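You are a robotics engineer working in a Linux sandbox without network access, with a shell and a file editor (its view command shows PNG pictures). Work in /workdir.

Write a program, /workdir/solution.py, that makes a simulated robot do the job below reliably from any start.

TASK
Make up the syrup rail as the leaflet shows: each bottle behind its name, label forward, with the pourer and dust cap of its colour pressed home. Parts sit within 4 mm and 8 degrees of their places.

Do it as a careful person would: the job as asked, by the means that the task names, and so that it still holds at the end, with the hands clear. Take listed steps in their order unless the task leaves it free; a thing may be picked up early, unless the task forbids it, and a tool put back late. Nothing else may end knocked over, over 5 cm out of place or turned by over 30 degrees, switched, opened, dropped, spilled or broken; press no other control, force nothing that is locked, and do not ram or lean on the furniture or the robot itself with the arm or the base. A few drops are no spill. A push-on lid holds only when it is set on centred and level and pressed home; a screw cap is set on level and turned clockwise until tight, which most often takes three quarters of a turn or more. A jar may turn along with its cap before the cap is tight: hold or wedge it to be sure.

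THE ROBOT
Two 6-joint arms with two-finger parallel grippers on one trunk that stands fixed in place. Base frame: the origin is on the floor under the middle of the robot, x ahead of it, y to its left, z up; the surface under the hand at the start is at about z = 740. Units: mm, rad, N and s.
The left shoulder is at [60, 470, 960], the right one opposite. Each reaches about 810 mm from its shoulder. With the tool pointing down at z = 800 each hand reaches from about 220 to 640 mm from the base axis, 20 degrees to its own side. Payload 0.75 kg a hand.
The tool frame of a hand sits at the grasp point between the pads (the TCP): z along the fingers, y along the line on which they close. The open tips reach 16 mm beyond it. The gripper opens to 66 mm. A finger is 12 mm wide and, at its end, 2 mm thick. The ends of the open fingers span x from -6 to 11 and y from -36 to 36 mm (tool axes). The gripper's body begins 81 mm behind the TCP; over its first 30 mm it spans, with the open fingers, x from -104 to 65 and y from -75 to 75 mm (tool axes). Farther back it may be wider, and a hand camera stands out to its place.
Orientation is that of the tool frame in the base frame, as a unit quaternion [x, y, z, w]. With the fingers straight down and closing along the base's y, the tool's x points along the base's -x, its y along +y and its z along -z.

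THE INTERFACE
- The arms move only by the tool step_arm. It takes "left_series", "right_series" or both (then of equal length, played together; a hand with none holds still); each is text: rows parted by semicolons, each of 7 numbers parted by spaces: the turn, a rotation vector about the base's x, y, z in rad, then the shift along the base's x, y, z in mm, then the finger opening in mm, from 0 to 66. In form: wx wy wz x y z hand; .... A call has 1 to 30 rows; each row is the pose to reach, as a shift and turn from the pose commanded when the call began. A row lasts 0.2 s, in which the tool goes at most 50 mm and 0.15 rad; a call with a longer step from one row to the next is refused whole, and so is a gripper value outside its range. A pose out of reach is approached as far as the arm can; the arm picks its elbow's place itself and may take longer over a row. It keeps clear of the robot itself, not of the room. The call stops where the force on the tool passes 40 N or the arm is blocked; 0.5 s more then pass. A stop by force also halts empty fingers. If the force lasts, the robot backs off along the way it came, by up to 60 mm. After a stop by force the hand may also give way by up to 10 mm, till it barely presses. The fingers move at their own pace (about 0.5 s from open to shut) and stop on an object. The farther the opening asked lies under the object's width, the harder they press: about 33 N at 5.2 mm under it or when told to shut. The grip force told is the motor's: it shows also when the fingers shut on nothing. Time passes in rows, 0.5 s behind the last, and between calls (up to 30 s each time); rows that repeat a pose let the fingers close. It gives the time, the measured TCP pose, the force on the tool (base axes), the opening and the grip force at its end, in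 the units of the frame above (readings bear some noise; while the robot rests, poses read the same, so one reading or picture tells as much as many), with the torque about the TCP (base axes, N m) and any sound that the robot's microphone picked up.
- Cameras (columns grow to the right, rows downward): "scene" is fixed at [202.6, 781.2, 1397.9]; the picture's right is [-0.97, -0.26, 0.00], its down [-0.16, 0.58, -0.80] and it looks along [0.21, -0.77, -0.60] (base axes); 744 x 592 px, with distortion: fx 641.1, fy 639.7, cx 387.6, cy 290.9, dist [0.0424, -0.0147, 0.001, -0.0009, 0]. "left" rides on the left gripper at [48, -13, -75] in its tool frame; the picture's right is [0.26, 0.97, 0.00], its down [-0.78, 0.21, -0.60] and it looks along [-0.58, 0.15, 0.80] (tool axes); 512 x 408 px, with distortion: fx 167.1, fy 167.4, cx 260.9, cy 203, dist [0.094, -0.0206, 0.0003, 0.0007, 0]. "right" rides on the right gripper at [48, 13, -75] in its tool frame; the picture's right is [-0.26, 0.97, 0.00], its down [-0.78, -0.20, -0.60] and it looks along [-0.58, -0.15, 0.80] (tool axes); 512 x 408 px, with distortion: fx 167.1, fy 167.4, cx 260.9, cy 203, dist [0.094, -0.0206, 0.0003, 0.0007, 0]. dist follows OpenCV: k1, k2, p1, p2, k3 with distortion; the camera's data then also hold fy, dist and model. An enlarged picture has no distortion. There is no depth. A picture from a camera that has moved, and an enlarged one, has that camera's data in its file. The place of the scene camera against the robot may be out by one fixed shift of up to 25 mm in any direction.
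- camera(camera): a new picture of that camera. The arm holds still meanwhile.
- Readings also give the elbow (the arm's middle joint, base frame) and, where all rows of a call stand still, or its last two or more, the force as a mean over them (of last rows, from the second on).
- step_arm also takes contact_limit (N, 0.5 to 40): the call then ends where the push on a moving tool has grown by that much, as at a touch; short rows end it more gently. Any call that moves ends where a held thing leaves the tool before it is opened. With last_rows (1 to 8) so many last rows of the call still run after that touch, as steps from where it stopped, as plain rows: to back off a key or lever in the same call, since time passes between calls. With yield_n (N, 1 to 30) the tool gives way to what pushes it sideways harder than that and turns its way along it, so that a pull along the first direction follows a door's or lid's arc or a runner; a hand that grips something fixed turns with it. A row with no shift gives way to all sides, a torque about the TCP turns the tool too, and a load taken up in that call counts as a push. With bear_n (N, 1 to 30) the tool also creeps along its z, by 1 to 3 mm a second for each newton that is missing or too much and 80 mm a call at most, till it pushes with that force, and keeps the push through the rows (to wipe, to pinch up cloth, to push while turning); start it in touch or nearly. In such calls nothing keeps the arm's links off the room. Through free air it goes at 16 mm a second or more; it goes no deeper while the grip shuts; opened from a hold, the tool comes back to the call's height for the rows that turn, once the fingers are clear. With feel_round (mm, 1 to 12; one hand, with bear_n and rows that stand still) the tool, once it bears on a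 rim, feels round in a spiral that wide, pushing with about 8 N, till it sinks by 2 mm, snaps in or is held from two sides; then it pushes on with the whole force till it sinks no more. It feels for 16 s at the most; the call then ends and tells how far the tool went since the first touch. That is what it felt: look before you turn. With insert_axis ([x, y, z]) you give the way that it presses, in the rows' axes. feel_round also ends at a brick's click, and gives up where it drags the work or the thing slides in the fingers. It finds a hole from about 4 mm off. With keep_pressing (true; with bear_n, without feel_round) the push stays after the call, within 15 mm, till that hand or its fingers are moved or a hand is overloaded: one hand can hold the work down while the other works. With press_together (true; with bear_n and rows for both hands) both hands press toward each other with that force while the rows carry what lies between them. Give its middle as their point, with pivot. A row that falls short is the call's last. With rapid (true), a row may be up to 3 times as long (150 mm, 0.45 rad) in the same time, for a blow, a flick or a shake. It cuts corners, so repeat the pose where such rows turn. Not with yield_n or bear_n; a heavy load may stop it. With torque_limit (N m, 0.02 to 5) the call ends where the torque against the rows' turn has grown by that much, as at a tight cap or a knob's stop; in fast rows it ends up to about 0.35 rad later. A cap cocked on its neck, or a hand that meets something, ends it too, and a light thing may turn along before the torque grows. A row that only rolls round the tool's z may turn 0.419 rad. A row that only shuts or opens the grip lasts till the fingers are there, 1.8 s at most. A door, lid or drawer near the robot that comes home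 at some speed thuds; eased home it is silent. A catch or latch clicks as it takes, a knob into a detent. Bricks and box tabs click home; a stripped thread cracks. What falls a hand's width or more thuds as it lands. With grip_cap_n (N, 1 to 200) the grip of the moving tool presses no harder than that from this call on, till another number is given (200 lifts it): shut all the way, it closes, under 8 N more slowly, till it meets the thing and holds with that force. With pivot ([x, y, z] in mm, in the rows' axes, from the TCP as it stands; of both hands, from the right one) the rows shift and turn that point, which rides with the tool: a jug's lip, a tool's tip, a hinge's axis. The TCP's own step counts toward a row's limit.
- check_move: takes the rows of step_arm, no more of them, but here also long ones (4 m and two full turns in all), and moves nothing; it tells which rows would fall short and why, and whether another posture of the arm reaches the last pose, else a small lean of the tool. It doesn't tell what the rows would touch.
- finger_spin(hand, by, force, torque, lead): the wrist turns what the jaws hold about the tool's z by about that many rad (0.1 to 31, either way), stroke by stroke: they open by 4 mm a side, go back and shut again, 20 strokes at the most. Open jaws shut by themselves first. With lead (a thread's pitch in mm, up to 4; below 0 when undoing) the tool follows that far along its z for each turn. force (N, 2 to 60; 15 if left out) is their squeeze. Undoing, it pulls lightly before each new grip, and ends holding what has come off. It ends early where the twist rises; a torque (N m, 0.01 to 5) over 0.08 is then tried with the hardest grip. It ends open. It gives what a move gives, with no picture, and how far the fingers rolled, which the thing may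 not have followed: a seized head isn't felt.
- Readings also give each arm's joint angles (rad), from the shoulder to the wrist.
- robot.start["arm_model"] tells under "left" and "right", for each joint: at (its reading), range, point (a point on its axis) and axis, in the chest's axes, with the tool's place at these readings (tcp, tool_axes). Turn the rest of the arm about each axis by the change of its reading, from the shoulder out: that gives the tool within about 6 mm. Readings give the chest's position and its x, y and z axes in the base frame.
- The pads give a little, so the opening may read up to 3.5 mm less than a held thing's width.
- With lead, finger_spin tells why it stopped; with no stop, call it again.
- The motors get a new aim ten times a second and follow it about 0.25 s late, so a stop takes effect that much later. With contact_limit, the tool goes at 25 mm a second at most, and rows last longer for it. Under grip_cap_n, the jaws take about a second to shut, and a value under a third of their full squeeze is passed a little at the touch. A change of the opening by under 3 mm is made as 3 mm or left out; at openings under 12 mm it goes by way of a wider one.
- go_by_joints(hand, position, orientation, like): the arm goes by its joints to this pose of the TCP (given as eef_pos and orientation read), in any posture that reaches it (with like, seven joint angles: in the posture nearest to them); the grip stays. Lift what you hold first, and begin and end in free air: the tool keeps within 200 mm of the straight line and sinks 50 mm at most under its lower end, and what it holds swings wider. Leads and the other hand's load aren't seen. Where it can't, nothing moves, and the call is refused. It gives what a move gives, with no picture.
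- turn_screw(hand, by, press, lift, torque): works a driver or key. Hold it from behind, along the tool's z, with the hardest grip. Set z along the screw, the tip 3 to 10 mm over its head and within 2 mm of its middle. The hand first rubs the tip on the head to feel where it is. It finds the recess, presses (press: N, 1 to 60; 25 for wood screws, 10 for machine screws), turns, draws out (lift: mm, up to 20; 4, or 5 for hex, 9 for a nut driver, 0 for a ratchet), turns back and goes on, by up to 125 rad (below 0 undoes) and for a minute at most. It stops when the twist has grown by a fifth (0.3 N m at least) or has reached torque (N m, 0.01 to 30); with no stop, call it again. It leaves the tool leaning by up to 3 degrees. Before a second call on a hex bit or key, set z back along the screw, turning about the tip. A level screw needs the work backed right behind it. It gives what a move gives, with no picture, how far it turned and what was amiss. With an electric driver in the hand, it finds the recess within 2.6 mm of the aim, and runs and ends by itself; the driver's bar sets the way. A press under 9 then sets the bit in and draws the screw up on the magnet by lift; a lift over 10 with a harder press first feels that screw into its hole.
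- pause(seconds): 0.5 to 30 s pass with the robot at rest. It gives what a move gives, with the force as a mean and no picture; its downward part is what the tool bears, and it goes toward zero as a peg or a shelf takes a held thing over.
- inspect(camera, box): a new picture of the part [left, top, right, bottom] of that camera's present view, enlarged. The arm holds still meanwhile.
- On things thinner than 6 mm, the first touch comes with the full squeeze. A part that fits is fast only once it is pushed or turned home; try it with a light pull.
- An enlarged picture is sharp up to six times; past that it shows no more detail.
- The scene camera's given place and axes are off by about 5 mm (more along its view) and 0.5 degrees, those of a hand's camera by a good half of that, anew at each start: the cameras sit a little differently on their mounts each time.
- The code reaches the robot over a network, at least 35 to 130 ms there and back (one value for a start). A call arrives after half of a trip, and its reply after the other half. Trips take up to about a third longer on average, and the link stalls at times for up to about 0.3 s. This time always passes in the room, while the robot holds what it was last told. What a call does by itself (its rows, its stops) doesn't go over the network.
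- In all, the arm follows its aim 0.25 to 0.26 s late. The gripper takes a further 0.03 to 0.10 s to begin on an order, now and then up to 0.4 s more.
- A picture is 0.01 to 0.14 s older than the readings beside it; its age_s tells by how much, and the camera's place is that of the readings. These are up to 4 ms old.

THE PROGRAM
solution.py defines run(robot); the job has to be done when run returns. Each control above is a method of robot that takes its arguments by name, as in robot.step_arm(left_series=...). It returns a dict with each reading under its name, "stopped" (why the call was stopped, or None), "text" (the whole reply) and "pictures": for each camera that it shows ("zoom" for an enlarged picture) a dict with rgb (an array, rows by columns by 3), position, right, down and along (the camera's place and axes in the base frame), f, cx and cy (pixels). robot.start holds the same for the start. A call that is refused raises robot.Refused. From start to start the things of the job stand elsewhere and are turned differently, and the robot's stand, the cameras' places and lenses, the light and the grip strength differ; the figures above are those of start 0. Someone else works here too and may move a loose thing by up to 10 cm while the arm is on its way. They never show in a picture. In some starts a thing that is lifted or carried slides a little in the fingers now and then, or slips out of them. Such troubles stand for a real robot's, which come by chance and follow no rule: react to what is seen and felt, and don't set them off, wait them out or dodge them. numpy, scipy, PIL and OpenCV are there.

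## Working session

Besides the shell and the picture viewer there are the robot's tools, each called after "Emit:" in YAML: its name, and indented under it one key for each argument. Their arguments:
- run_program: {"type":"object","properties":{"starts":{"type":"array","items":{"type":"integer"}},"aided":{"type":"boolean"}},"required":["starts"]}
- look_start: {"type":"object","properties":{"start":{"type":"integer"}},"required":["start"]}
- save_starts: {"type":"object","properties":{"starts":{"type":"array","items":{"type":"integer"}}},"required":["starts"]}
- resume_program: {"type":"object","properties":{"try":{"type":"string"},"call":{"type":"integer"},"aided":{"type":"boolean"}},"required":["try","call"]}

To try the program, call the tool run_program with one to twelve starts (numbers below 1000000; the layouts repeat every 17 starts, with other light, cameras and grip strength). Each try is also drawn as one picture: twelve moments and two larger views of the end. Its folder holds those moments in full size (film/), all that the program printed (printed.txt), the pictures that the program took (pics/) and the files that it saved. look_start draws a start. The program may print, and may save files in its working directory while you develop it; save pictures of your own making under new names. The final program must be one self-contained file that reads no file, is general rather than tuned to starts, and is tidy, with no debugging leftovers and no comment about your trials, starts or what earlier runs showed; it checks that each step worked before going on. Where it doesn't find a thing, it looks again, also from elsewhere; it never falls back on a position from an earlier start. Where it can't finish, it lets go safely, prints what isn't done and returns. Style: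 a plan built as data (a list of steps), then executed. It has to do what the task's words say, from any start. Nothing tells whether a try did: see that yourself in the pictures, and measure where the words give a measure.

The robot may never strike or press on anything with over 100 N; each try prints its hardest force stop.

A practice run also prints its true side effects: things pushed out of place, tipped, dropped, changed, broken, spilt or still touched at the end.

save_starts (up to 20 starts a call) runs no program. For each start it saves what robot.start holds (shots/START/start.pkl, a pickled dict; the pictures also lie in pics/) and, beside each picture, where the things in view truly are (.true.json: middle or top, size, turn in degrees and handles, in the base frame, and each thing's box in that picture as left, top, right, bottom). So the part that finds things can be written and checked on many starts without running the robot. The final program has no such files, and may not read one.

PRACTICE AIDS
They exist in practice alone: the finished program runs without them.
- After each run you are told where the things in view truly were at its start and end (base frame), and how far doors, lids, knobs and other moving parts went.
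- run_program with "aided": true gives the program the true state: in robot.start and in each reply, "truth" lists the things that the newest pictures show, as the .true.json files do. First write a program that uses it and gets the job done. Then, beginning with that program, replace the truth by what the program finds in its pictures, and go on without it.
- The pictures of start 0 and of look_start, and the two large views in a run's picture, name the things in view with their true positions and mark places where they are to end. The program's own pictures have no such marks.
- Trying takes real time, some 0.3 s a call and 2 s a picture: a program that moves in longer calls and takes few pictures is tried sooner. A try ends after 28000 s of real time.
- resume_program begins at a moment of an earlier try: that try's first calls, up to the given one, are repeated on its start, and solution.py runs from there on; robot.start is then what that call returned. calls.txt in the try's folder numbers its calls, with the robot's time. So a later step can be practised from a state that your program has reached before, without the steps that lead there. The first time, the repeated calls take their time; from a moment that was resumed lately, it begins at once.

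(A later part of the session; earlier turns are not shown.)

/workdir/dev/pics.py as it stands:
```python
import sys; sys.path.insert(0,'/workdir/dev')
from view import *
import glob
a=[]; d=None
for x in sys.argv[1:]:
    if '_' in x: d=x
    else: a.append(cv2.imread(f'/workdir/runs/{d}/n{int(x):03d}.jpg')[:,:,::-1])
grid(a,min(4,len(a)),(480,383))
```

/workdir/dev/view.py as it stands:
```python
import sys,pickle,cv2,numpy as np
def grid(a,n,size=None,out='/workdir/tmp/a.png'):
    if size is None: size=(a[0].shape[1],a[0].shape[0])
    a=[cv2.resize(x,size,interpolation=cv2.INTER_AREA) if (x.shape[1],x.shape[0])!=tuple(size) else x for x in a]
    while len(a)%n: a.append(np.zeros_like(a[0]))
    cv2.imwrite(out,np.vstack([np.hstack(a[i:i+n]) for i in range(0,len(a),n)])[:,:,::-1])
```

```bash
cd /workdir && dev/lg 031_start52 -A60 "DROP purple" | cut -c1-200 | head -90; cat src/c_view.py
```

```text
1514 DROP purpleP 
1514 FELL ([591.0, -114.0, 905.0], 0) 
1514 TROUBLE dropped 
1547 identify purpleP -1.0 2 #126
1548 identify purpleP -1.0 2 #127
1661 identify purpleP -1.0 2 #128
1663 identify purpleP -1.0 2 #129
1704 identify purpleP -1.0 2 #130
1706 identify purpleP -1.0 2 #131
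1706 LEG redP right 0.95 5.5 
1721 rest redP 0.92 1.0 [-4.6 -0.1 -1.4] #132
1723 rest redP 0.91 1.0 [-0.1 -0.1 -0.2] #133
1732 grip redP right 0.95 25.3 [-0.5 -0.4 -0.2] 
1734 held redP 0.83 0.81 [1.5 -0.1 7.9] [0.1 -0.1 0.] #134
1734 stop home [574. -41. 871.] 1.0 
1734 vantage 0.7 [37. 15. -25.] 1.1 [13. 32. 0.] hover [np.float64(1.1)] 
1745 held redP 0.81 0.81 [1.5 -0. 7.9] [0.1 0. 0.] #135
1745 target berryB 0.84 0.53 [-1.7 -0.9 -0.7] #136
1750 held redP 0.78 0.83 [1.2 -0.5 9.5] [0.2 -1.3 -0.] SLID #137
1750 target berryB 0.84 0.62 [-0.3 0.9 -0.] #138
1760 TRUE [-1. 1.] arm [0.5 1.2] 
1762 enter [0.5 0.9 -5.5] [3.7 5.1 -0.3] 
1764 down [0.2 1.2 1.4] [5.5 6.8 0.] 
1765 press 8 [0.6 0.4 0.8] [7.4 10.4 12.2] 
1766 press 11 [0.6 0.4 0.7] [4.4 4. 15.1] 
1768 press 14 [0.4 0.3 0.6] [3.8 5.2 17.9] 
1769 press 17 [0.1 -0.1 0.6] [0.6 -1.6 19.8] 
1770 press 20 [-0. -0.4 0.1] [0. -2.8 23.1] 
1771 REPLY snap 
1771 press 23 [-0.2 -0.4 -0.8] [5.9 5.1 27.2] snap 
1776 sits redP 0.89 0.96 [0.2 -0.3 0.] True #139
1805 identify purpleP -1.0 2 #140
1807 identify purpleP -1.0 2 #141
1868 identify purpleP -1.0 2 #142
1923 identify purpleP -1.0 2 #143
1924 identify purpleP -1.0 2 #144
1965 identify purpleP -1.0 2 #145
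1968 identify purpleP -1.0 2 #146
1968 LEG greenP right 0.95 6.1 
1981 rest greenP 0.99 1.0 [-3.1 -0. -0.6] #147
1983 rest greenP 0.95 1.0 [-0.3 0.1 0.2] #148
1992 grip greenP right 0.95 25.3 [0.2 0.2 -0.7] 
1994 held greenP 0.9 0.8 [1.1 -0.1 7.8] [0.1 0. -0.] #149
1994 stop home [537. 102. 872.] 1.0 
1994 vantage 1.0 [37. -15. -25.] 1.1 [0. 0. 0.] hover [np.float64(1.1)] 
2001 held greenP 0.86 0.8 [0.8 -0.2 9.] [-0.2 0.7 0.] #150
2001 target mintB 0.88 0.6 [-0.2 -1.3 -0.8] #151
2006 held greenP 0.85 0.81 [0.8 -0.2 9.2] [-0.1 0.2 0.] #152
2006 target mintB 0.89 0.6 [-0.3 0.2 -0.3] #153
2016 TRUE [1. 1.] arm [1.8 1.5] 
2019 enter [0.2 -0.2 -9.8] [-9.4 -12.3 -4.] 
2020 down [1.5 0.9 1.5] [-2.6 -1.5 0.] 
2022 press 8 [0.9 0.3 1.] [10.3 16.8 16.4] 
2023 press 11 [0.4 0.1 0.9] [-1.2 -0.6 16.2] 
2024 press 14 [-0. -0.4 0.7] [13.6 19. 21.2] 
2025 REPLY snap 
2025 press 17 [-0.3 -0.6 0.] [12. 15.2 23.4] snap 
2030 sits greenP 1.0 0.94 [0.1 -0.1 0.1] True #154
2030 LEG yellowP right -1.57 7.4 
2038 rest yellowP 0.94 1.0 [0.8 -0.7 0.6] #155
2040 rest yellowP 0.95 1.0 [-0.4 -0.1 0.2] #156

# ---------------------------------------------------------------- pictures

HUES = {"green": 2.15, "yellow": 0.82, "red": -0.02, "purple": -1.55, "blue": -2.48}
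PALEST = {"green": 0.05, "yellow": 0.12, "red": 0.17, "purple": 0.05, "blue": 0.05}
EDGES = np.array([(0, 1, 0), (1, 1, 0.25), (0, 0, 0.7), (1, 2, 0), (0, 4, 1.2), (0, 1, 0.6)])
CHROMA = np.float32([[1, -0.5, -0.5], [0, 0.866, -0.866], [0, 0, 0]])


def chroma(rgb, hue):
    return rgb @ np.float32(level(hue) @ CHROMA)


def tinted(rgb, colour):
    along, across = chroma(rgb, HUES[colour]), chroma(rgb, HUES[colour] + np.pi / 2)
    return (along > np.maximum(PALEST[colour], 0.22 * rgb.max(-1))) & (np.abs(across) < 0.3 * along)


def darkness(rgb):
    return np.clip((0.58 - rgb.min(-1)) / 0.15, -1, 1)


def camera_pose(picture):
    u, _, v = np.linalg.svd(np.array([picture[k] for k in ("right", "down", "along")], float).T)
    return frame(picture["position"], u @ v)


class View:
    """A picture in shares of the table's white, with its camera's pose and what blocks its sight."""

    def __init__(self, picture, pose, white):
        self.rgb = cv2.GaussianBlur(picture["rgb"] / np.float32(white), (0, 0), 0.7)
        self.pose, self.size = pose, np.array(self.rgb.shape[1::-1])
        self.focal = np.array([picture["f"], picture.get("fy", picture["f"])])
        self.centre = np.array([picture["cx"], picture["cy"]])
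        self.lens = picture.get("dist")
        self.blind, self.stacks = np.zeros(self.rgb.shape[:2], bool), {}

    @property
    def eye(self):
        return self.pose[:3, 3]

    def bent(self, x, y):
        if self.lens is None:
            return np.stack([x, y], -1)
        k1, k2, p1, p2, k3 = self.lens
        r2 = np.minimum(x * x + y * y, 3.6)
        gain = 1 + r2 * (k1 + r2 * (k2 + r2 * k3))
        return np.stack([x * gain + 2 * p1 * x * y + p2 * (r2 + 2 * x * x),
                         y * gain + 2 * p2 * x * y + p1 * (r2 + 2 * y * y)], -1)

    def pixels(self, points):
        local = (np.asarray(points, float) - self.eye) @ self.pose[:3, :3]
        depth = np.maximum(local[..., 2], 1e-2)
        return self.bent(local[..., 0] / depth, local[..., 1] / depth) * self.focal + self.centre

    def rays(self, pixels):
        flat = wanted = (np.asarray(pixels, float) - self.centre) / self.focal
        for _ in range(10):
            flat = flat + 0.85 * (wanted - self.bent(flat[..., 0], flat[..., 1]))
        return unit(np.insert(flat, 2, 1.0, axis=-1) @ self.pose[:3, :3].T)

    def ground(self, pixels, height):
        rays = self.rays(pixels)
        return self.eye + rays * ((height - self.eye[2]) / np.minimum(rays[..., 2:], -1e-3))

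    def at(self, image, pixels):
        """The nearest values of an image, zero outside it."""
        index = np.clip(pixels + 0.5, 0, self.size - 1).astype(int)
        within = (pixels > 1).all(-1) & (pixels < self.size - 2).all(-1)
        values = image[index[..., 1], index[..., 0]]
        return values * within.reshape(within.shape + (1,) * (image.ndim - 2))

    def paint(self, shape, pose, look=None, grow=0):
        mask = np.zeros(self.rgb.shape[:2], np.uint8)
        for hull in shape.hulls(look):
            points = apply(pose, hull)
            if self.lens is not None and len(points) < 20:
                shares = np.linspace(0, 1, 6)[:, None, None, None]
                points = (points[:, None] * shares + points * (1 - shares)).reshape(-1, 3)
            points = points[(points - self.eye) @ self.pose[:3, 2] > 3]
            if len(points) > 2:
                corners = cv2.convexHull((np.clip(self.pixels(points), -4e3, 4e3) * 8).astype(np.int32))
                cv2.fillConvexPoly(mask, corners, 1, shift=3)
                if grow:
                    cv2.polylines(mask, [corners], True, 1, 2 * grow, shift=3)
        return mask > 0

    def hidden(self, things, grow=2):
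        """Where the fingers or any of these things lie in the picture, with a rim of grow mm."""
        return np.any([self.blind] + [self.paint(thing.shape, thing.pose, grow=int(1 + grow * self.scale(thing.middle)))
                                      for thing in things], 0)

    def scale(self, point):
        """Pixels for each mm at a point."""
        return self.focal[0] / max(norm(point - self.eye), 60)

    def faces(self, point):
        return unit(point - self.eye) @ self.pose[:3, 2] > 0.4

    def layers(self, colour):
        """Darkness, the strength of a colour (of brass if none is given), and three tones."""
        if colour not in self.stacks:
            tint = chroma(self.rgb, HUES[colour or "yellow"])
            self.stacks[colour] = np.dstack([-self.rgb.min(2), tint, np.sqrt(self.rgb)])
        return self.stacks[colour]

    def trace(self, shape, pose, sunk=-np.inf):
        """The outline above the height sunk: points in the room and in the picture, normals and looks."""
        rows = shape.outline(apply(inverse(pose), self.eye))
        rows = rows[rows[:, 2] > sunk]
        points = apply(pose, rows[:, :3])
        pixels = self.pixels(points)
        along, out = (self.pixels(points + 0.1 * rows[:, k:k + 3] @ pose[:3, :3].T) - pixels
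                      for k in (3, 6))
        normals = unit(along[:, ::-1] * [1, -1])
        normals *= np.where((normals * out).sum(1) < 0, -1, 1)[:, None]
        return points, pixels, normals, rows[:, 9].astype(int)

    def slopes(self, points, normals, middle):
        """By how many pixels an outline moves outward for each mm of shift and each rad of turn about middle."""
        moves = self.pixels(points[:, None] + 0.01 * np.eye(3)) - self.pixels(points)[:, None]
        slopes = 100 * (moves * normals[:, None]).sum(2)
        return np.c_[slopes, np.cross(points - middle, slopes)]


class Fit:
    """A shape laid onto the edges in a picture, by a search about a guess and then by least squares.

    spread: how far the shift (mm) and the turn (rad) may lie from the guess, along the given axes.
    """

    def __init__(self, view, shape, guess, spread, colour=None, search=0.0, blind=False, sunk=-np.inf, axes=np.eye(3)):
        self.view, self.shape, self.pose, self.guess, self.sunk = view, shape, guess, guess, sunk
        self.open = ~(view.blind | blind)
        axes = np.kron(np.eye(2), axes)
        self.prior = axes / np.repeat(spread, 6 // len(spread)) ** 2 @ axes.T
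        self.seen = self.match = 0.0
        self.weight = self.prior
        middle = apply(guess, shape.middle)
        if not view.faces(middle):
            points, pixels, _, _ = view.trace(shape, guess, sunk)
            if not view.at(self.open, pixels).any():
                return
            middle = points[view.at(self.open, pixels)].mean(0)
        self.near, self.slack = view.scale(middle) > 1.2, max(1.2, 0.25 * view.scale(middle))
        self.layers, sight = view.layers(colour), middle - view.eye
        self.close_in(2.5 * self.search(sight, search / norm(sight)) if search else 0.0)

    def close_in(self, reach):
        for length in np.geomspace(max(reach, 4 * self.slack), 1.6 * self.slack, 6):
            self.settle(length)

    def move(self, change):
        middle = apply(self.pose, self.shape.middle)
        self.pose = frame(middle + change[:3], rot(change[3:])) @ shifted(self.pose, -middle)

    def polished(self):
        """The best of this fit and of others that start from poses scattered about it."""
        best, scatter = self, np.linalg.inv(self.prior + np.diag([0.3] * 3 + [150] * 3))
        for change in np.random.default_rng(0).multivariate_normal(np.zeros(6), scatter, 30):
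            if not 0.15 < best.match < 0.8:
                break
            other = copy.copy(best)
            other.move(change)
            other.close_in(0)
            if other.match > best.match + 0.02:
                best = other
        return best

    def trace(self, pose):
        """The outline; from afar, without the fine edges of shiny things."""
        outline = self.view.trace(self.shape, pose, self.sunk)
        return [column[(outline[3] != SHINY) | self.near] for column in outline]

    def strength(self, looks, drops):
        """How strong edges are: by the drop in their look's layer or, from near by, by any change of tone."""
        layer, gain, any_edge = EDGES[looks].T
        own = drops[:, np.arange(len(looks)), layer.astype(int)]
        return np.maximum(gain * own, self.near * any_edge * norm(drops[..., 2:]))

    def search(self, sight, angle):
        """Tries turns about the eye and other distances; gives the step between tries in pixels."""
        view, best = self.view, -1.0
        span = norm(view.pixels(view.eye + sight + unit(np.cross(sight, view.pose[:3, 1])) * norm(sight) * angle)
                    - view.pixels(view.eye + sight))
        count = int(np.clip(span / 1.5, 2, 12))
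        step = span / count
        soft = cv2.GaussianBlur(self.layers, (0, 0), max(0.5 * step, 0.7))
        slopes = np.stack([cv2.Sobel(soft, -1, k, 1 - k, ksize=1, scale=-max(step, 1.5) / 2) for k in (1, 0)], -1)
        across = unit(np.cross(sight, view.pose[:3, 1]))
        steps = np.linspace(-angle, angle, 2 * count + 1)
        turns = rot((steps[:, None, None] * across + steps[:, None] * np.cross(unit(sight), across)).reshape(-1, 3))
        rolls = (0,) if self.prior[5, 5] > 1000 or isinstance(self.shape, Turned) else (-0.06, -0.03, 0, 0.03, 0.06)
        middle = view.eye + sight
        for roll, farther in itertools.product(rolls, np.clip(angle, 0, 0.06) * np.array([0, -0.7, 0.7])):
            pose = frame(middle + sight * farther, rot(unit(sight) * roll)) @ shifted(self.guess, -middle)
            points, _, normals, looks = (a[::max(1, len(a) // 120)] for a in self.trace(pose))
            pixels = view.pixels(view.eye + (points - view.eye) @ np.swapaxes(turns, 1, 2))
            index = np.clip(pixels + 0.5, 0, view.size - 1).astype(int)
            strength = self.strength(looks, np.einsum("tplk,pk->tpl", slopes[index[..., 1], index[..., 0]], normals))
            scores = (strength / (strength + 0.08) * view.at(self.open, pixels)).sum(1) / max(len(points), 1)
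            if scores.max() > best:
                best = scores.max()
                self.pose = frame(view.eye, turns[scores.argmax()]) @ shifted(pose, -view.eye)
        return step

    def settle(self, length):
        """Finds each edge within length pixels of the outline and moves the shape to them."""
        view = self.view
        points, pixels, normals, looks = self.trace(self.pose)
        shown = view.at(self.open, pixels + normals * 2) & view.at(self.open, pixels - normals * 2)
        self.seen = shown.sum() / max(len(shown), 1)
        if shown.sum() < 8:
            self.match = 0.0
            return
        points, pixels, normals, looks = (a[shown] for a in (points, pixels, normals, looks))
        steps = np.arange(-length - 1.5, length + 1.6, 0.5)
        grid, along = pixels + steps[:, None, None] * normals, normals[:, ::-1] * [1, -1]
        values = sum(cv2.remap(self.layers, np.float32(grid + aside * along), None, cv2.INTER_LINEAR,
                               borderMode=cv2.BORDER_REPLICATE) for aside in (-1.5, 0, 1.5)) / 3
        strength, steps = self.strength(looks, values[:-4] - values[4:]).T, steps[2:-2]
        peak = np.clip((strength * np.exp(-0.5 * (steps / length) ** 2)).argmax(1), 1, len(steps) - 2)
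        a, b, c = (strength[np.arange(len(peak)), peak + k] for k in (-1, 0, 1))
        misses = steps[peak] + 0.5 * np.clip(0.5 * (a - c) / np.minimum(a - 2 * b + c, -1e-6), -1, 1)
        trust = (np.maximum(b, 0) / (np.maximum(b, 0) + 0.04)) ** 2 * (b + 0.1 * np.abs(b) >= np.maximum(a, c))
        middle = apply(self.pose, self.shape.middle)
        slopes = view.slopes(points, normals, middle)
        off = np.r_[middle - apply(self.guess, self.shape.middle), rotvec(self.pose[:3, :3] @ self.guess[:3, :3].T)]
        change = np.zeros(6)
        for _ in range(6):
            weights = trust / (1 + ((misses - slopes @ change) / (length / 2.5)) ** 2) ** 2
            self.weight = (slopes.T * weights) @ slopes + self.prior
            change = np.linalg.solve(self.weight, (slopes.T * weights) @ misses - self.prior @ off)
        self.move(change)
        self.match = np.mean((trust > 0.25) & (np.abs(misses - slopes @ change) < self.slack))
        self.last = points, pixels, normals, looks, misses - slopes @ change, trust  #dev


def best_of(fits):
    """The first of some fits, or another that is clearly better; polished."""
    return max(fits, key=lambda fit: fit.match + 0.05 * (fit is fits[0])).polished()
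```

```bash
cd /workdir && for s in 58 51 60 59 53; do echo == $s; dev/lg 031_start$s -A8 "DROP.*B" | head -14; done; ls runs/031_start58 | head -60 | tr '\n' ' '; cat src/b_shapes.py
```

```text
== 58
353 DROP mintB 
353 FELL ([512.0, 68.0, 793.0], 96) 
353 TROUBLE dropped 
374 identify mintB -0.47 2 #34
441 identify mintB -0.47 2 #35
510 identify mintB -0.47 2 #36
519 identify mintB -0.45 2 #37
572 identify mintB -0.47 2 #38
582 identify mintB -0.46 2 #39
== 51
307 DROP mintB 
307 FELL ([508.0, 175.0, 797.0], 89) 
307 TROUBLE dropped 
327 identify mintB -0.46 2 #27
392 identify mintB -0.47 2 #28
402 identify mintB -0.45 2 #29
471 identify mintB -0.45 2 #30
482 identify mintB -0.43 2 #31
533 identify mintB -0.47 2 #32
== 60
361 DROP violetB 
361 FELL ([653.0, -177.0, 790.0], 104) 
361 TROUBLE dropped 
440 identify violetB -0.45 2 #34
451 identify violetB 0.22 2 #35
451 LEG mintB right 0.5 10.6 
481 rest mintB 0.94 1.0 [-3.4 -2.2 1.] #36
481 label 60 [1.5 0.6 2.1] 
482 rest mintB 0.95 1.0 [-0.1 0.4 0.] #37
== 59
286 DROP orgeatB 
286 FELL ([526.0, -377.0, 779.0], 113) 
286 TROUBLE dropped 
307 identify orgeatB 0.14 1 #25
307 LEG orgeatB right -1.4 30.1 
316 rest orgeatB 0.52 0.94 [5.7 6.4 18.4] #26
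316 TROUBLE the orgeatB is not where it was 
320 again orgeatB 0.33 3 #27
338 identify orgeatB 0.2 1 #28
== 53
370 DROP mintB 
370 FELL ([525.0, 120.0, 820.0], 0) 
370 TROUBLE dropped 
388 identify mintB -0.47 2 #35
508 identify mintB -0.42 2 #36
521 identify mintB -0.43 2 #37
564 LEG violetB left 0.5 inf 
564 TROUBLE no way was found to take the violetB 
601 identify mintB -0.44 2 #38
calls.txt film film.png keep.pkl log.txt n001.jpg n002.jpg n003.jpg n004.jpg n005.jpg n006.jpg n007.jpg n008.jpg n009.jpg n010.jpg n011.jpg n012.jpg n013.jpg n014.jpg n015.jpg n016.jpg n017.jpg n018.jpg n019.jpg n020.jpg n021.jpg n022.jpg n023.jpg n024.jpg n025.jpg n026.jpg n027.jpg n028.jpg n029.jpg n030.jpg n031.jpg n032.jpg n033.jpg n034.jpg n035.jpg n036.jpg n037.jpg n038.jpg n039.jpg n040.jpg n041.jpg n042.jpg n043.jpg n044.jpg n045.jpg n046.jpg n047.jpg n048.jpg n049.jpg n050.jpg n051.jpg n052.jpg n053.jpg n054.jpg n055.jpg 
# ---------------------------------------------------------------- shapes

TABLE = 740.0
DARK, TINT, SHINY, BRASS, HOLE, GLASS = range(6)


class Outline:
    """Points on the edges of a thing, the way along and out of each edge, and what it bounds."""

    def __init__(self):
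        self.rows = [np.zeros((0, 10))]

    def add(self, points, along, out, look):
        points = np.atleast_2d(points)
        columns = [np.broadcast_to(v, points.shape) for v in (points, along, out)]
        self.rows.append(np.column_stack(columns + [np.full(len(points), look)]))

    def line(self, a, b, out, look, step):
        a, b = np.asarray(a, float), np.asarray(b, float)
        n = max(1, int(norm(b - a) / step))
        self.add(a + (np.arange(n)[:, None] + 0.5) / n * (b - a), unit(b - a), out, look)

    def table(self):
        return np.vstack(self.rows)


def ring(n):
    return level((np.arange(n) + 0.5) * 2 * np.pi / n)


class Turned:
    """A round part: rows of height, radius and the look of the wall up to the next row.

    rods are the cylinders that it fills; bore is the radius of a mouth in its top.
    """

    def __init__(self, rows, step, rods, bore=None):
        self.z, self.r, self.look = np.array(rows, float).T
        self.step, self.length, self.rods, self.bore = step, self.z[-1], rods, bore
        self.normals = unit(np.c_[np.diff(self.z), -np.diff(self.r)])
        self.walls = np.flatnonzero(np.diff(self.z) > 0)
        self.middle = UP * self.length / 2

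    def hulls(self, look=None):
        return [np.vstack([ring(16) * self.r[k] + UP * self.z[k] for k in (i, i + 1)])
                for i in self.walls if look in (None, self.look[i])]

    def outline(self, eye):
        edges, z, r = Outline(), self.z, self.r
        for i in self.walls:
            radial, axial = self.normals[i]
            cosine = (r[i] - axial / radial * (eye[2] - z[i])) / max(norm(eye[:2]), 1e-6)
            for side in (-1, 1) if abs(cosine) < 1 else ():
                e = level(heading(eye) + side * np.arccos(cosine))
                edges.line(e * r[i] + UP * z[i], e * r[i + 1] + UP * z[i + 1],
                           e * radial + UP * axial, self.look[i], self.step)
        for i in range(1, len(z) - 1):
            e = ring(max(1, int(2 * np.pi * r[i] / self.step)))
            points = e * r[i] + UP * z[i]
            a, b = (e * radial + UP * axial for radial, axial in self.normals[i - 1:i + 1])
            turning = ((eye - points) * a).sum(1) * ((eye - points) * b).sum(1) < 0
            edges.add(points[turning], np.cross(UP, e[turning]), unit(a + b)[turning], self.look[i])
        rows = edges.table()
        edges.rows = [rows[~self.hides(eye, rows[:, :3], rows[:, 9])]]
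        if self.bore and eye[2] - self.length > 0.3 * norm(eye[:2]):
            e = ring(40)
            for e, radius in ((e, self.bore), (e[e @ eye > r[-2]], r[-2])):
                edges.add(e * radius + UP * self.length, np.cross(UP, e), e, SHINY)
        return edges.table()

    def hides(self, eye, points, looks):
        """Which points lie behind the part, or before a wall of their own look."""
        i, d = self.walls, (points - eye)[:, None]
        slope = np.diff(self.r)[i] / np.diff(self.z)[i]
        dz = np.where(np.abs(d[..., 2]) < 1e-6, 1e-6, d[..., 2])
        ends = np.sort([(self.z[k] - eye[2]) / dz for k in (i, i + 1)], 0)
        low, high = ends[0], np.minimum(ends[1], np.where(looks[:, None] == self.look[i], 9, 1))
        r0, dr = self.r[i] + slope * (eye[2] - self.z[i]), slope * dz
        bend = (d[..., :2] ** 2).sum(-1) - dr ** 2
        nearest = (r0 * dr - d[..., :2] @ eye[:2]) / np.where(np.abs(bend) < 1e-6, 1e-6, bend)
        t = np.stack([low, high, np.clip(nearest, low, high)])
        depth = (r0 + dr * t - norm(eye[:2] + t[..., None] * d[..., :2])).max(0)
        return ((depth > 0.1) & (low < high)).any(1)


class Holder:
    """A dark bar with a row of five holes along its x; the origin is the middle of its top."""

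    def __init__(self, size, pitch, radius, depth, plate=None):
        self.size, self.radius, self.depth, self.plate = np.array(size, float), radius, depth, plate
        self.holes = np.outer(np.arange(-2, 3), [pitch, 0, 0])
        self.middle = -UP * size[2] / 2

    def hulls(self, look=None):
        return [self.middle + self.size * np.array(list(itertools.product((-0.5, 0.5), repeat=3)))]

    def outline(self, eye):
        edges, axes, half = Outline(), np.eye(3), self.size / 2
        for i, j, k in ((0, 1, 2), (1, 2, 0), (2, 0, 1)):
            for a, b in itertools.product((axes[j], -axes[j]), (axes[k], -axes[k])):
                middle = self.middle + (a + b) * half
                if ((eye - middle) @ a > 0) != ((eye - middle) @ b > 0):
                    out = b if (eye - middle) @ a > 0 else a
                    wider = (a + b) * [1, 1, 0] * (middle[2] < 1 - self.size[2] and bool(self.plate))
                    edges.line(middle + wider - axes[i] * half, middle + wider + axes[i] * half,
                               out, DARK, 4)
        if self.plate and eye[1] < -self.size[1]:
            width, top, bottom = self.plate
            y = -half[1] - 0.3
            edges.line([-width, y, top], [width, y, top], UP, BRASS, 4)
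            edges.line([-width, y, bottom], [width, y, bottom], -UP, BRASS, 4)
        e = ring(int(1.4 * self.radius))
        for hole in self.holes:
            edges.add(hole + e * self.radius, np.cross(UP, e), e, HOLE)
        return edges.table()


class Fingers:
    """Both fingers at one opening, in the tool's frame."""

    middle = np.zeros(3)

    def __init__(self, gap):
        self.gap = gap

    def sides(self, points):
        return [(np.array(points, float) + [0, self.gap / 2, 0]) * [1, s, 1] for s in (-1, 1)]

    def hulls(self, look=None):
        cuts = [[(x, y, z) for x in xs for y in ys] for z, xs, ys in (
            (16.2, (-2.7, 7.7), (-0.2, 2.2)), (-20, (-16, 14.5), (3.4, 19.2)), (-52, (-31, 28), (6.6, 30)),
            (-84, (-31, 20), (0, 36)))]
        return [hull for a, b in zip(cuts, cuts[1:]) for hull in self.sides(a + b)]

    def outline(self, eye):
        edges = Outline()
        for a, b, c, d, e in self.sides([(7.45, 0, 16), (-2.45, 0, 16), (-15.65, 3.65, -20),
                                         (7.45, 2, 16), (14.2, 18.85, -20)]):
            edges.line(a, b, UP, DARK, 0.5)
            edges.line(b, c, [-1, 0, 0], DARK, 1.2)
            edges.line(d, e, [0, np.sign(e[1]), 0], DARK, 1.2)
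        return edges.table()


class Leaflet:
    """A leaning board; the origin is the middle of its foot, and z runs up its face."""

    size = np.array([420.0, 6.0, 306.0])
    middle = np.array([0.0, 3.0, 153.0])
    lean = frame(0 * UP, turn(0, -0.54))
    hulls = Holder.hulls


RAIL = Holder((380, 76, 32), 74, 25.5, 22, plate=(182, -6, -25.8))
BLOCK = Holder((250, 48, 18), 50, 9, 13)
LEAFLET = Leaflet()
BOTTLE = Turned([(z, r, GLASS) for z, r in ((0, 0), (0, 22.8), (3, 25), (90, 25), (101, 21.9), (110, 15.9), (117, 12),
                                            (133.5, 12), (133.5, 13.2), (140, 13.2), (140, 0))],
                2.0, [(0, 104, 25), (104, 140, 13.5)], bore=8.9)
POURER = Turned([(0, 0, DARK), (0, 6.5, DARK)] + [(z, 8.5 if z % 4 else 7, DARK) for z in range(4, 18, 2)]
                + [(20, 7, TINT), (20, 13.35, TINT), (32, 13.35, TINT), (35, 5.5, SHINY), (35, 4.5, SHINY),
                   (50, 4.5, SHINY), (68, 3, SHINY), (68, 0, SHINY)], 0.8, [(0, 20, 9), (20, 34, 13.5), (34, 68, 4.5)])
CAP = Turned([(0, 0, TINT), (0, 9, TINT), (3, 9, TINT), (3.8, 7.8, TINT), (29, 7, TINT),
              (32, 5.07, TINT), (32, 0, TINT)], 0.8, [(0, 32, 8.5)])
```

```bash
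cd /workdir && cat dev/u.py && python3 dev/pics.py 031_start58 34 35 031_start51 27 28 031_start60 35 031_start59 25 26 28
```

```text
import sys,json,pickle,glob,time
sys.path.insert(0,'/workdir/dev')
for f in sorted(glob.glob('/workdir/src/*.py')): exec(compile(open(f).read(),f,'exec'))
from view import grid
np.set_printoptions(suppress=True,linewidth=190,precision=2)
def lastlog(k=-1): return pickle.load(open(sorted(glob.glob('/workdir/runs/*/log.pkl'))[k],'rb'))
def draw(view,fits=(),z=1,txt=None):
    im=np.clip(view.rgb*215,0,255).astype(np.uint8); im[view.blind]=im[view.blind]//2+np.uint8([40,0,40]); im=cv2.resize(im,None,fx=z,fy=z,interpolation=cv2.INTER_CUBIC)
    for f in fits:
        if isinstance(f,tuple):
            for p in view.trace(*f)[1]:
                if np.abs(p).max()<5000: cv2.circle(im,tuple(((p+.5)*z*8-4).astype(int)),4,(0,200,255),-1,cv2.LINE_AA,3)
        elif hasattr(f,'last'):
            _,px,n,lk,m,t=f.last
            for p,mm,tt in zip(px,m,t): cv2.circle(im,tuple(((p+.5)*z*8-4).astype(int)),6,(0,255,0) if tt>.25 and abs(mm)<f.slack else (255,0,0),-1,cv2.LINE_AA,3)
    if txt:
        for c,w in(((0,0,0),3),((255,255,0),1)): cv2.putText(im,txt,(4,16),0,.55,c,w)
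    return im
def mkview(l):
    b=np.percentile((l['pic']['rgb'][::4,::4]/l['cast']).min(2),90); v=View(l['pic'],l['pose'],l['cast']*max(b,130))
    v.blind=v.paint(Fingers(l['gap']),l['tool'],grow=int(3+v.focal[0]/150)); return v
def show(L,n=4,size=(448,357),blind=False):
    a=[]
    for l in L:
        im=np.ascontiguousarray((draw(mkview(l)) if blind else l['pic']['rgb'])[::-1,::-1])
        for c,w in(((0,0,0),3),((255,255,0),1)): cv2.putText(im,l['name']+' f%d'%l['pic']['f'],(4,16),0,.55,c,w)
        a.append(im)
    grid(a,n,size)
def survey(f):
    V,rail,T,C=pickle.load(open(f,'rb')); out=[]
    for d in V:
        v=View.__new__(View); v.__dict__=dict(d,rgb=d['rgb'].astype(np.float32),stacks={}); out.append(v)
    r=T['bottle rail']; W=rail@inverse(frame(np.r_[r['centre'][:2],772],turn(2,np.radians(r['yaw']))))
    for t in T.values(): t['c']=apply(W,t['centre']); t['y']=np.radians(t['yaw'])+heading(W[:3,0])
    return out,rail,T
def kept(run):
    T,K=pickle.load(open(glob.glob(f'/workdir/runs/{run}/keep.pkl')[0],'rb'))[:2]; return T,{k['n']:k for k in K}
def kview(k):
    v=View.__new__(View); v.__dict__=dict(k['view'],stacks={}); v.rgb=cv2.imdecode(k['jpg'],1).astype(np.float32)/215
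    v.blind=np.unpackbits(k['blind'])[:v.rgb.shape[0]*v.rgb.shape[1]].reshape(v.rgb.shape[:2])>0; return v
def colour_of(k):
    s=' '.join(k['a'])
    for c,n in SYRUPS.items():
        if c in s or n in s: return c
def refit(k,search,i=0,guess=None,colour=None):
    f=k['fits'][i]; v=kview(k); w,U=np.linalg.eigh(f['prior'][:3,:3]); sp=1/np.sqrt(np.diag(f['prior']))
    return Fit(v,globals()[f['shape']],f['guess'] if guess is None else guess,sp,colour or colour_of(k),search,False,f['sunk'])
def flip(im): return np.ascontiguousarray(im[::-1,::-1])
def sv(run):
    import os
    d=f'/workdir/runs/{run}'
    if os.path.exists(d+'/survey.pkl'): V,rail,T=survey(d+'/survey.pkl'); return V,rail
    s=pickle.load(open(d+'/sv.pkl','rb')) if os.path.exists(d+'/sv.pkl') else pickle.load(open(d+'/keep.pkl','rb'))[5]
    return [kview(dict(view={k:x for k,x in v.items() if k not in('jpg','blind')},jpg=v['jpg'],blind=v['blind'])) for v in s['views']],s['rail']
```

View /workdir/tmp/a.png

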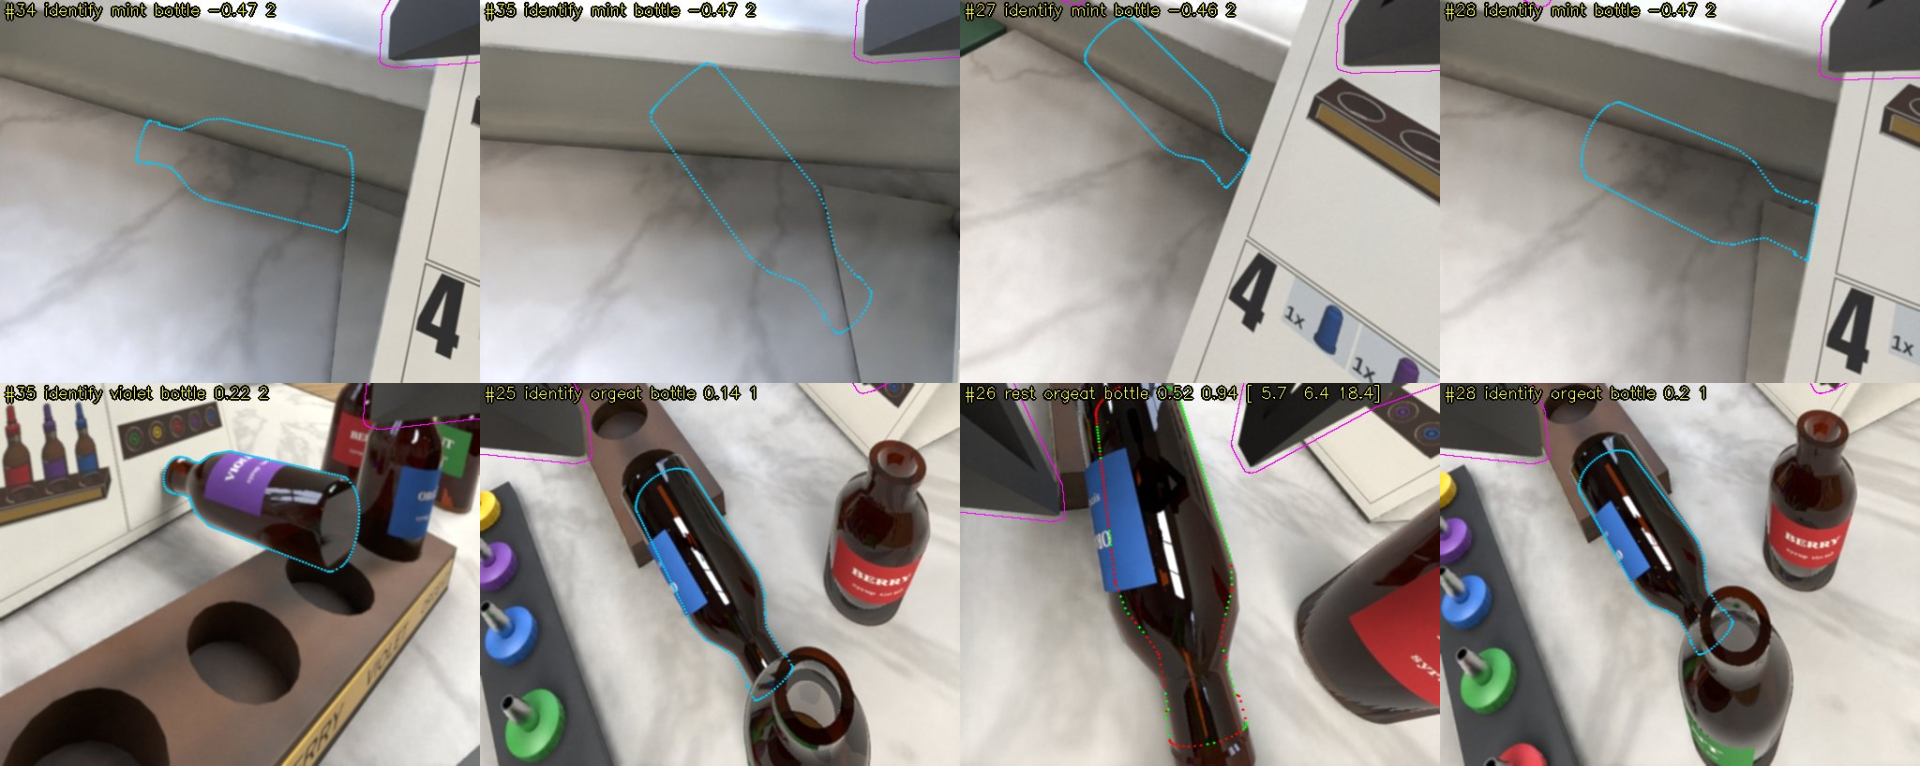

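```bash
cd /workdir && ls runs/031_start58/pics | wc -l; ls runs/031_start58/film; grep -n "" runs/031_start58/calls.txt | sed -n 1,3p; awk '$0 ~ / 35[0-9]\./' runs/031_start58/calls.txt | cut -c1-120 | head -20; ls runs/031_start58/pics | tail -5; ls runs/031_start58/pics | head -5
```

```text
432
00_0s.png
01_38s.png
02_77s.png
03_116s.png
04_206s.png
05_302s.png
06_384s.png
07_535s.png
08_751s.png
09_933s.png
10_1105s.png
11_1186s.png
1:1 5.0 s step_arm
2:2 8.4 s step_arm
3:3 13.2 s step_arm
179 350.9 s step_arm
180 352.8 s step_arm
181 352.9 s camera
182 354.1 s step_arm
183 355.5 s step_arm
184 357.6 s step_arm
526_right.png
528_zoom.json
528_zoom.png
530_scene.json
530_scene.png
000_left.json
000_left.png
000_right.json
000_right.png
000_scene.json
```

```bash
cd /workdir && ls runs/031_start58/pics | grep png | sed -n 60,100p | tr '\n' ' '; cat dev/view.py; python3 - <<'E'
import sys; sys.path.insert(0,'dev')
from view import *
import glob
fs=sorted(glob.glob('runs/031_start58/pics/*.png'))
fs=[f for f in fs if 181<=int(f.split('/')[-1][:3])<=215 and 'scene' not in f][:8]
print(fs)
grid([np.ascontiguousarray(cv2.imread(f)[::-1,::-1,::-1]) for f in fs],4,(480,383))
E
```

```text
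157_zoom.png 158_zoom.png 159_zoom.png 164_right.png 169_zoom.png 172_right.png 174_zoom.png 176_zoom.png 180_zoom.png 184_zoom.png 189_zoom.png 193_left.png 195_zoom.png 197_zoom.png 201_zoom.png 204_zoom.png 205_zoom.png 206_zoom.png 213_left.png 219_left.png 221_left.png 223_left.png 225_zoom.png 228_left.png 230_left.png 232_left.png 234_left.png 236_left.png 238_left.png 242_right.png 244_right.png 246_right.png 248_right.png 250_right.png 253_right.png 256_zoom.png 259_left.png 261_left.png 263_left.png 265_left.png 267_left.png import sys,pickle,cv2,numpy as np
def grid(a,n,size=None,out='/workdir/tmp/a.png'):
    if size is None: size=(a[0].shape[1],a[0].shape[0])
    a=[cv2.resize(x,size,interpolation=cv2.INTER_AREA) if (x.shape[1],x.shape[0])!=tuple(size) else x for x in a]
    while len(a)%n: a.append(np.zeros_like(a[0]))
    cv2.imwrite(out,np.vstack([np.hstack(a[i:i+n]) for i in range(0,len(a),n)])[:,:,::-1])
['runs/031_start58/pics/184_zoom.png', 'runs/031_start58/pics/189_zoom.png', 'runs/031_start58/pics/193_left.png', 'runs/031_start58/pics/195_zoom.png', 'runs/031_start58/pics/197_zoom.png', 'runs/031_start58/pics/201_zoom.png', 'runs/031_start58/pics/204_zoom.png', 'runs/031_start58/pics/205_zoom.png']
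```

View /workdir/tmp/a.png

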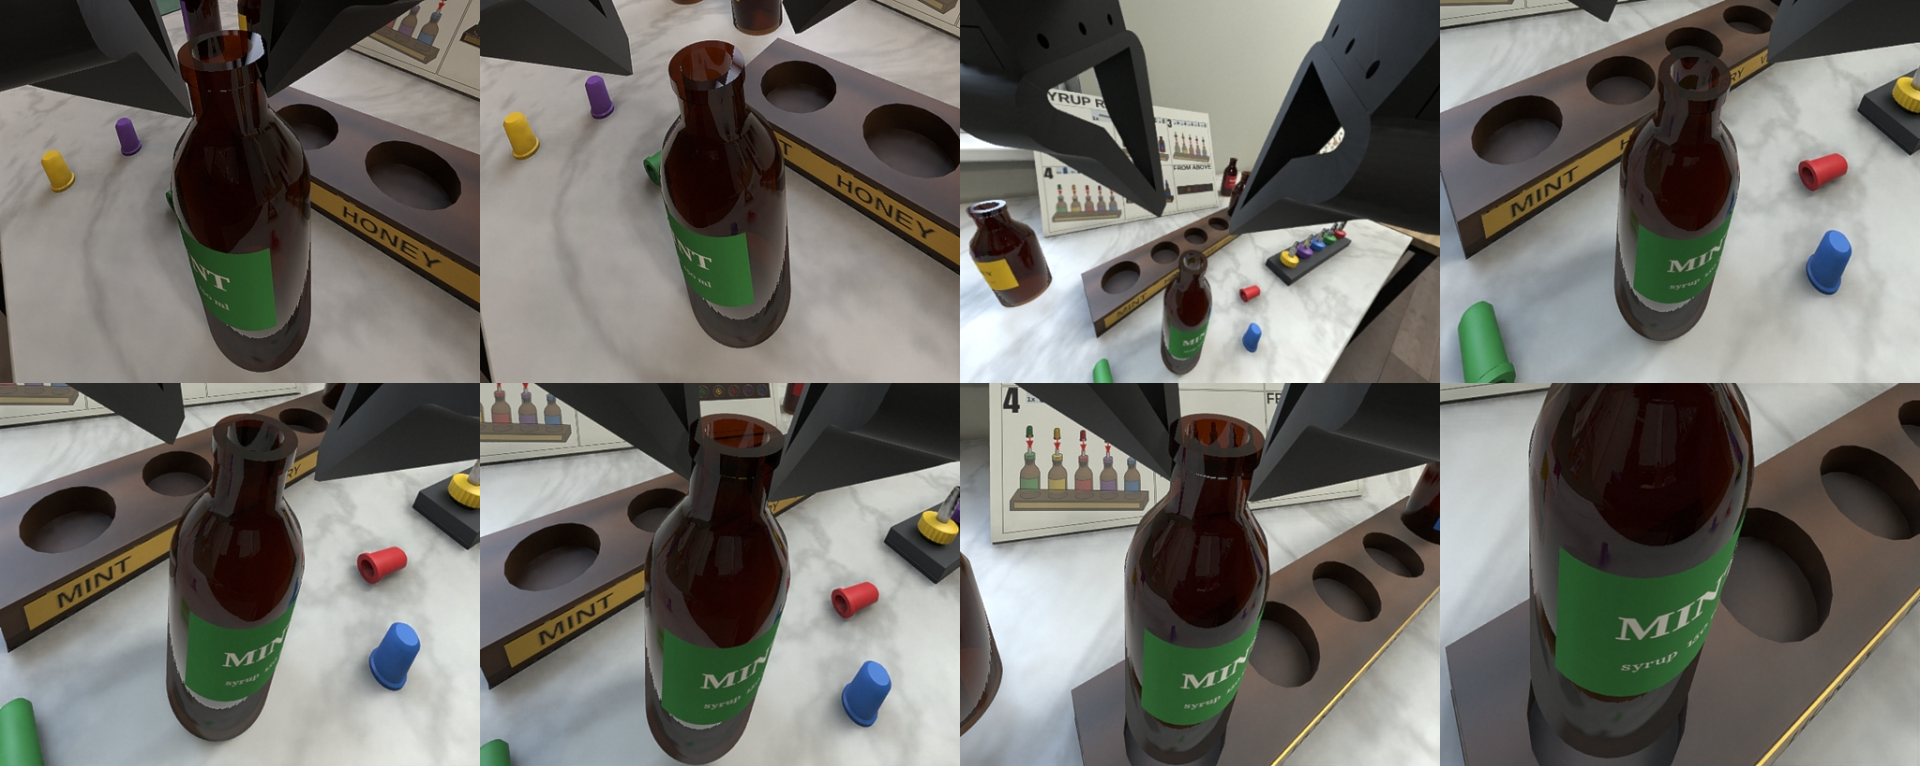

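```bash
cd /workdir && python3 - <<'E'
import sys; sys.path.insert(0,'dev')
from view import *
import glob
fs=[f'runs/031_start58/pics/{n}.png' for n in('213_left','219_left','221_left','223_left')]
g=sorted(glob.glob('runs/031_start51/pics/*.png'))
import re
calls={int(l.split()[0]):float(l.split()[1]) for l in open('runs/031_start51/calls.txt')}
print(len(calls), [x for x in g if 'left' in x or 'right' in x][20:50])
grid([np.ascontiguousarray(cv2.imread(f)[::-1,::-1,::-1]) for f in fs],2,(768,612))
E
```

```text
417 ['runs/031_start51/pics/078_right.png', 'runs/031_start51/pics/080_right.png', 'runs/031_start51/pics/083_right.png', 'runs/031_start51/pics/085_right.png', 'runs/031_start51/pics/088_right.png', 'runs/031_start51/pics/090_right.png', 'runs/031_start51/pics/119_right.png', 'runs/031_start51/pics/142_right.png', 'runs/031_start51/pics/151_left.png', 'runs/031_start51/pics/173_left.png', 'runs/031_start51/pics/188_left.png', 'runs/031_start51/pics/194_left.png', 'runs/031_start51/pics/196_left.png', 'runs/031_start51/pics/198_left.png', 'runs/031_start51/pics/203_left.png', 'runs/031_start51/pics/205_left.png', 'runs/031_start51/pics/207_left.png', 'runs/031_start51/pics/209_left.png', 'runs/031_start51/pics/211_left.png', 'runs/031_start51/pics/214_left.png', 'runs/031_start51/pics/217_right.png', 'runs/031_start51/pics/219_right.png', 'runs/031_start51/pics/221_right.png', 'runs/031_start51/pics/224_right.png', 'runs/031_start51/pics/226_right.png', 'runs/031_start51/pics/228_right.png', 'runs/031_start51/pics/236_left.png', 'runs/031_start51/pics/238_left.png', 'runs/031_start51/pics/240_left.png', 'runs/031_start51/pics/243_left.png']
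```

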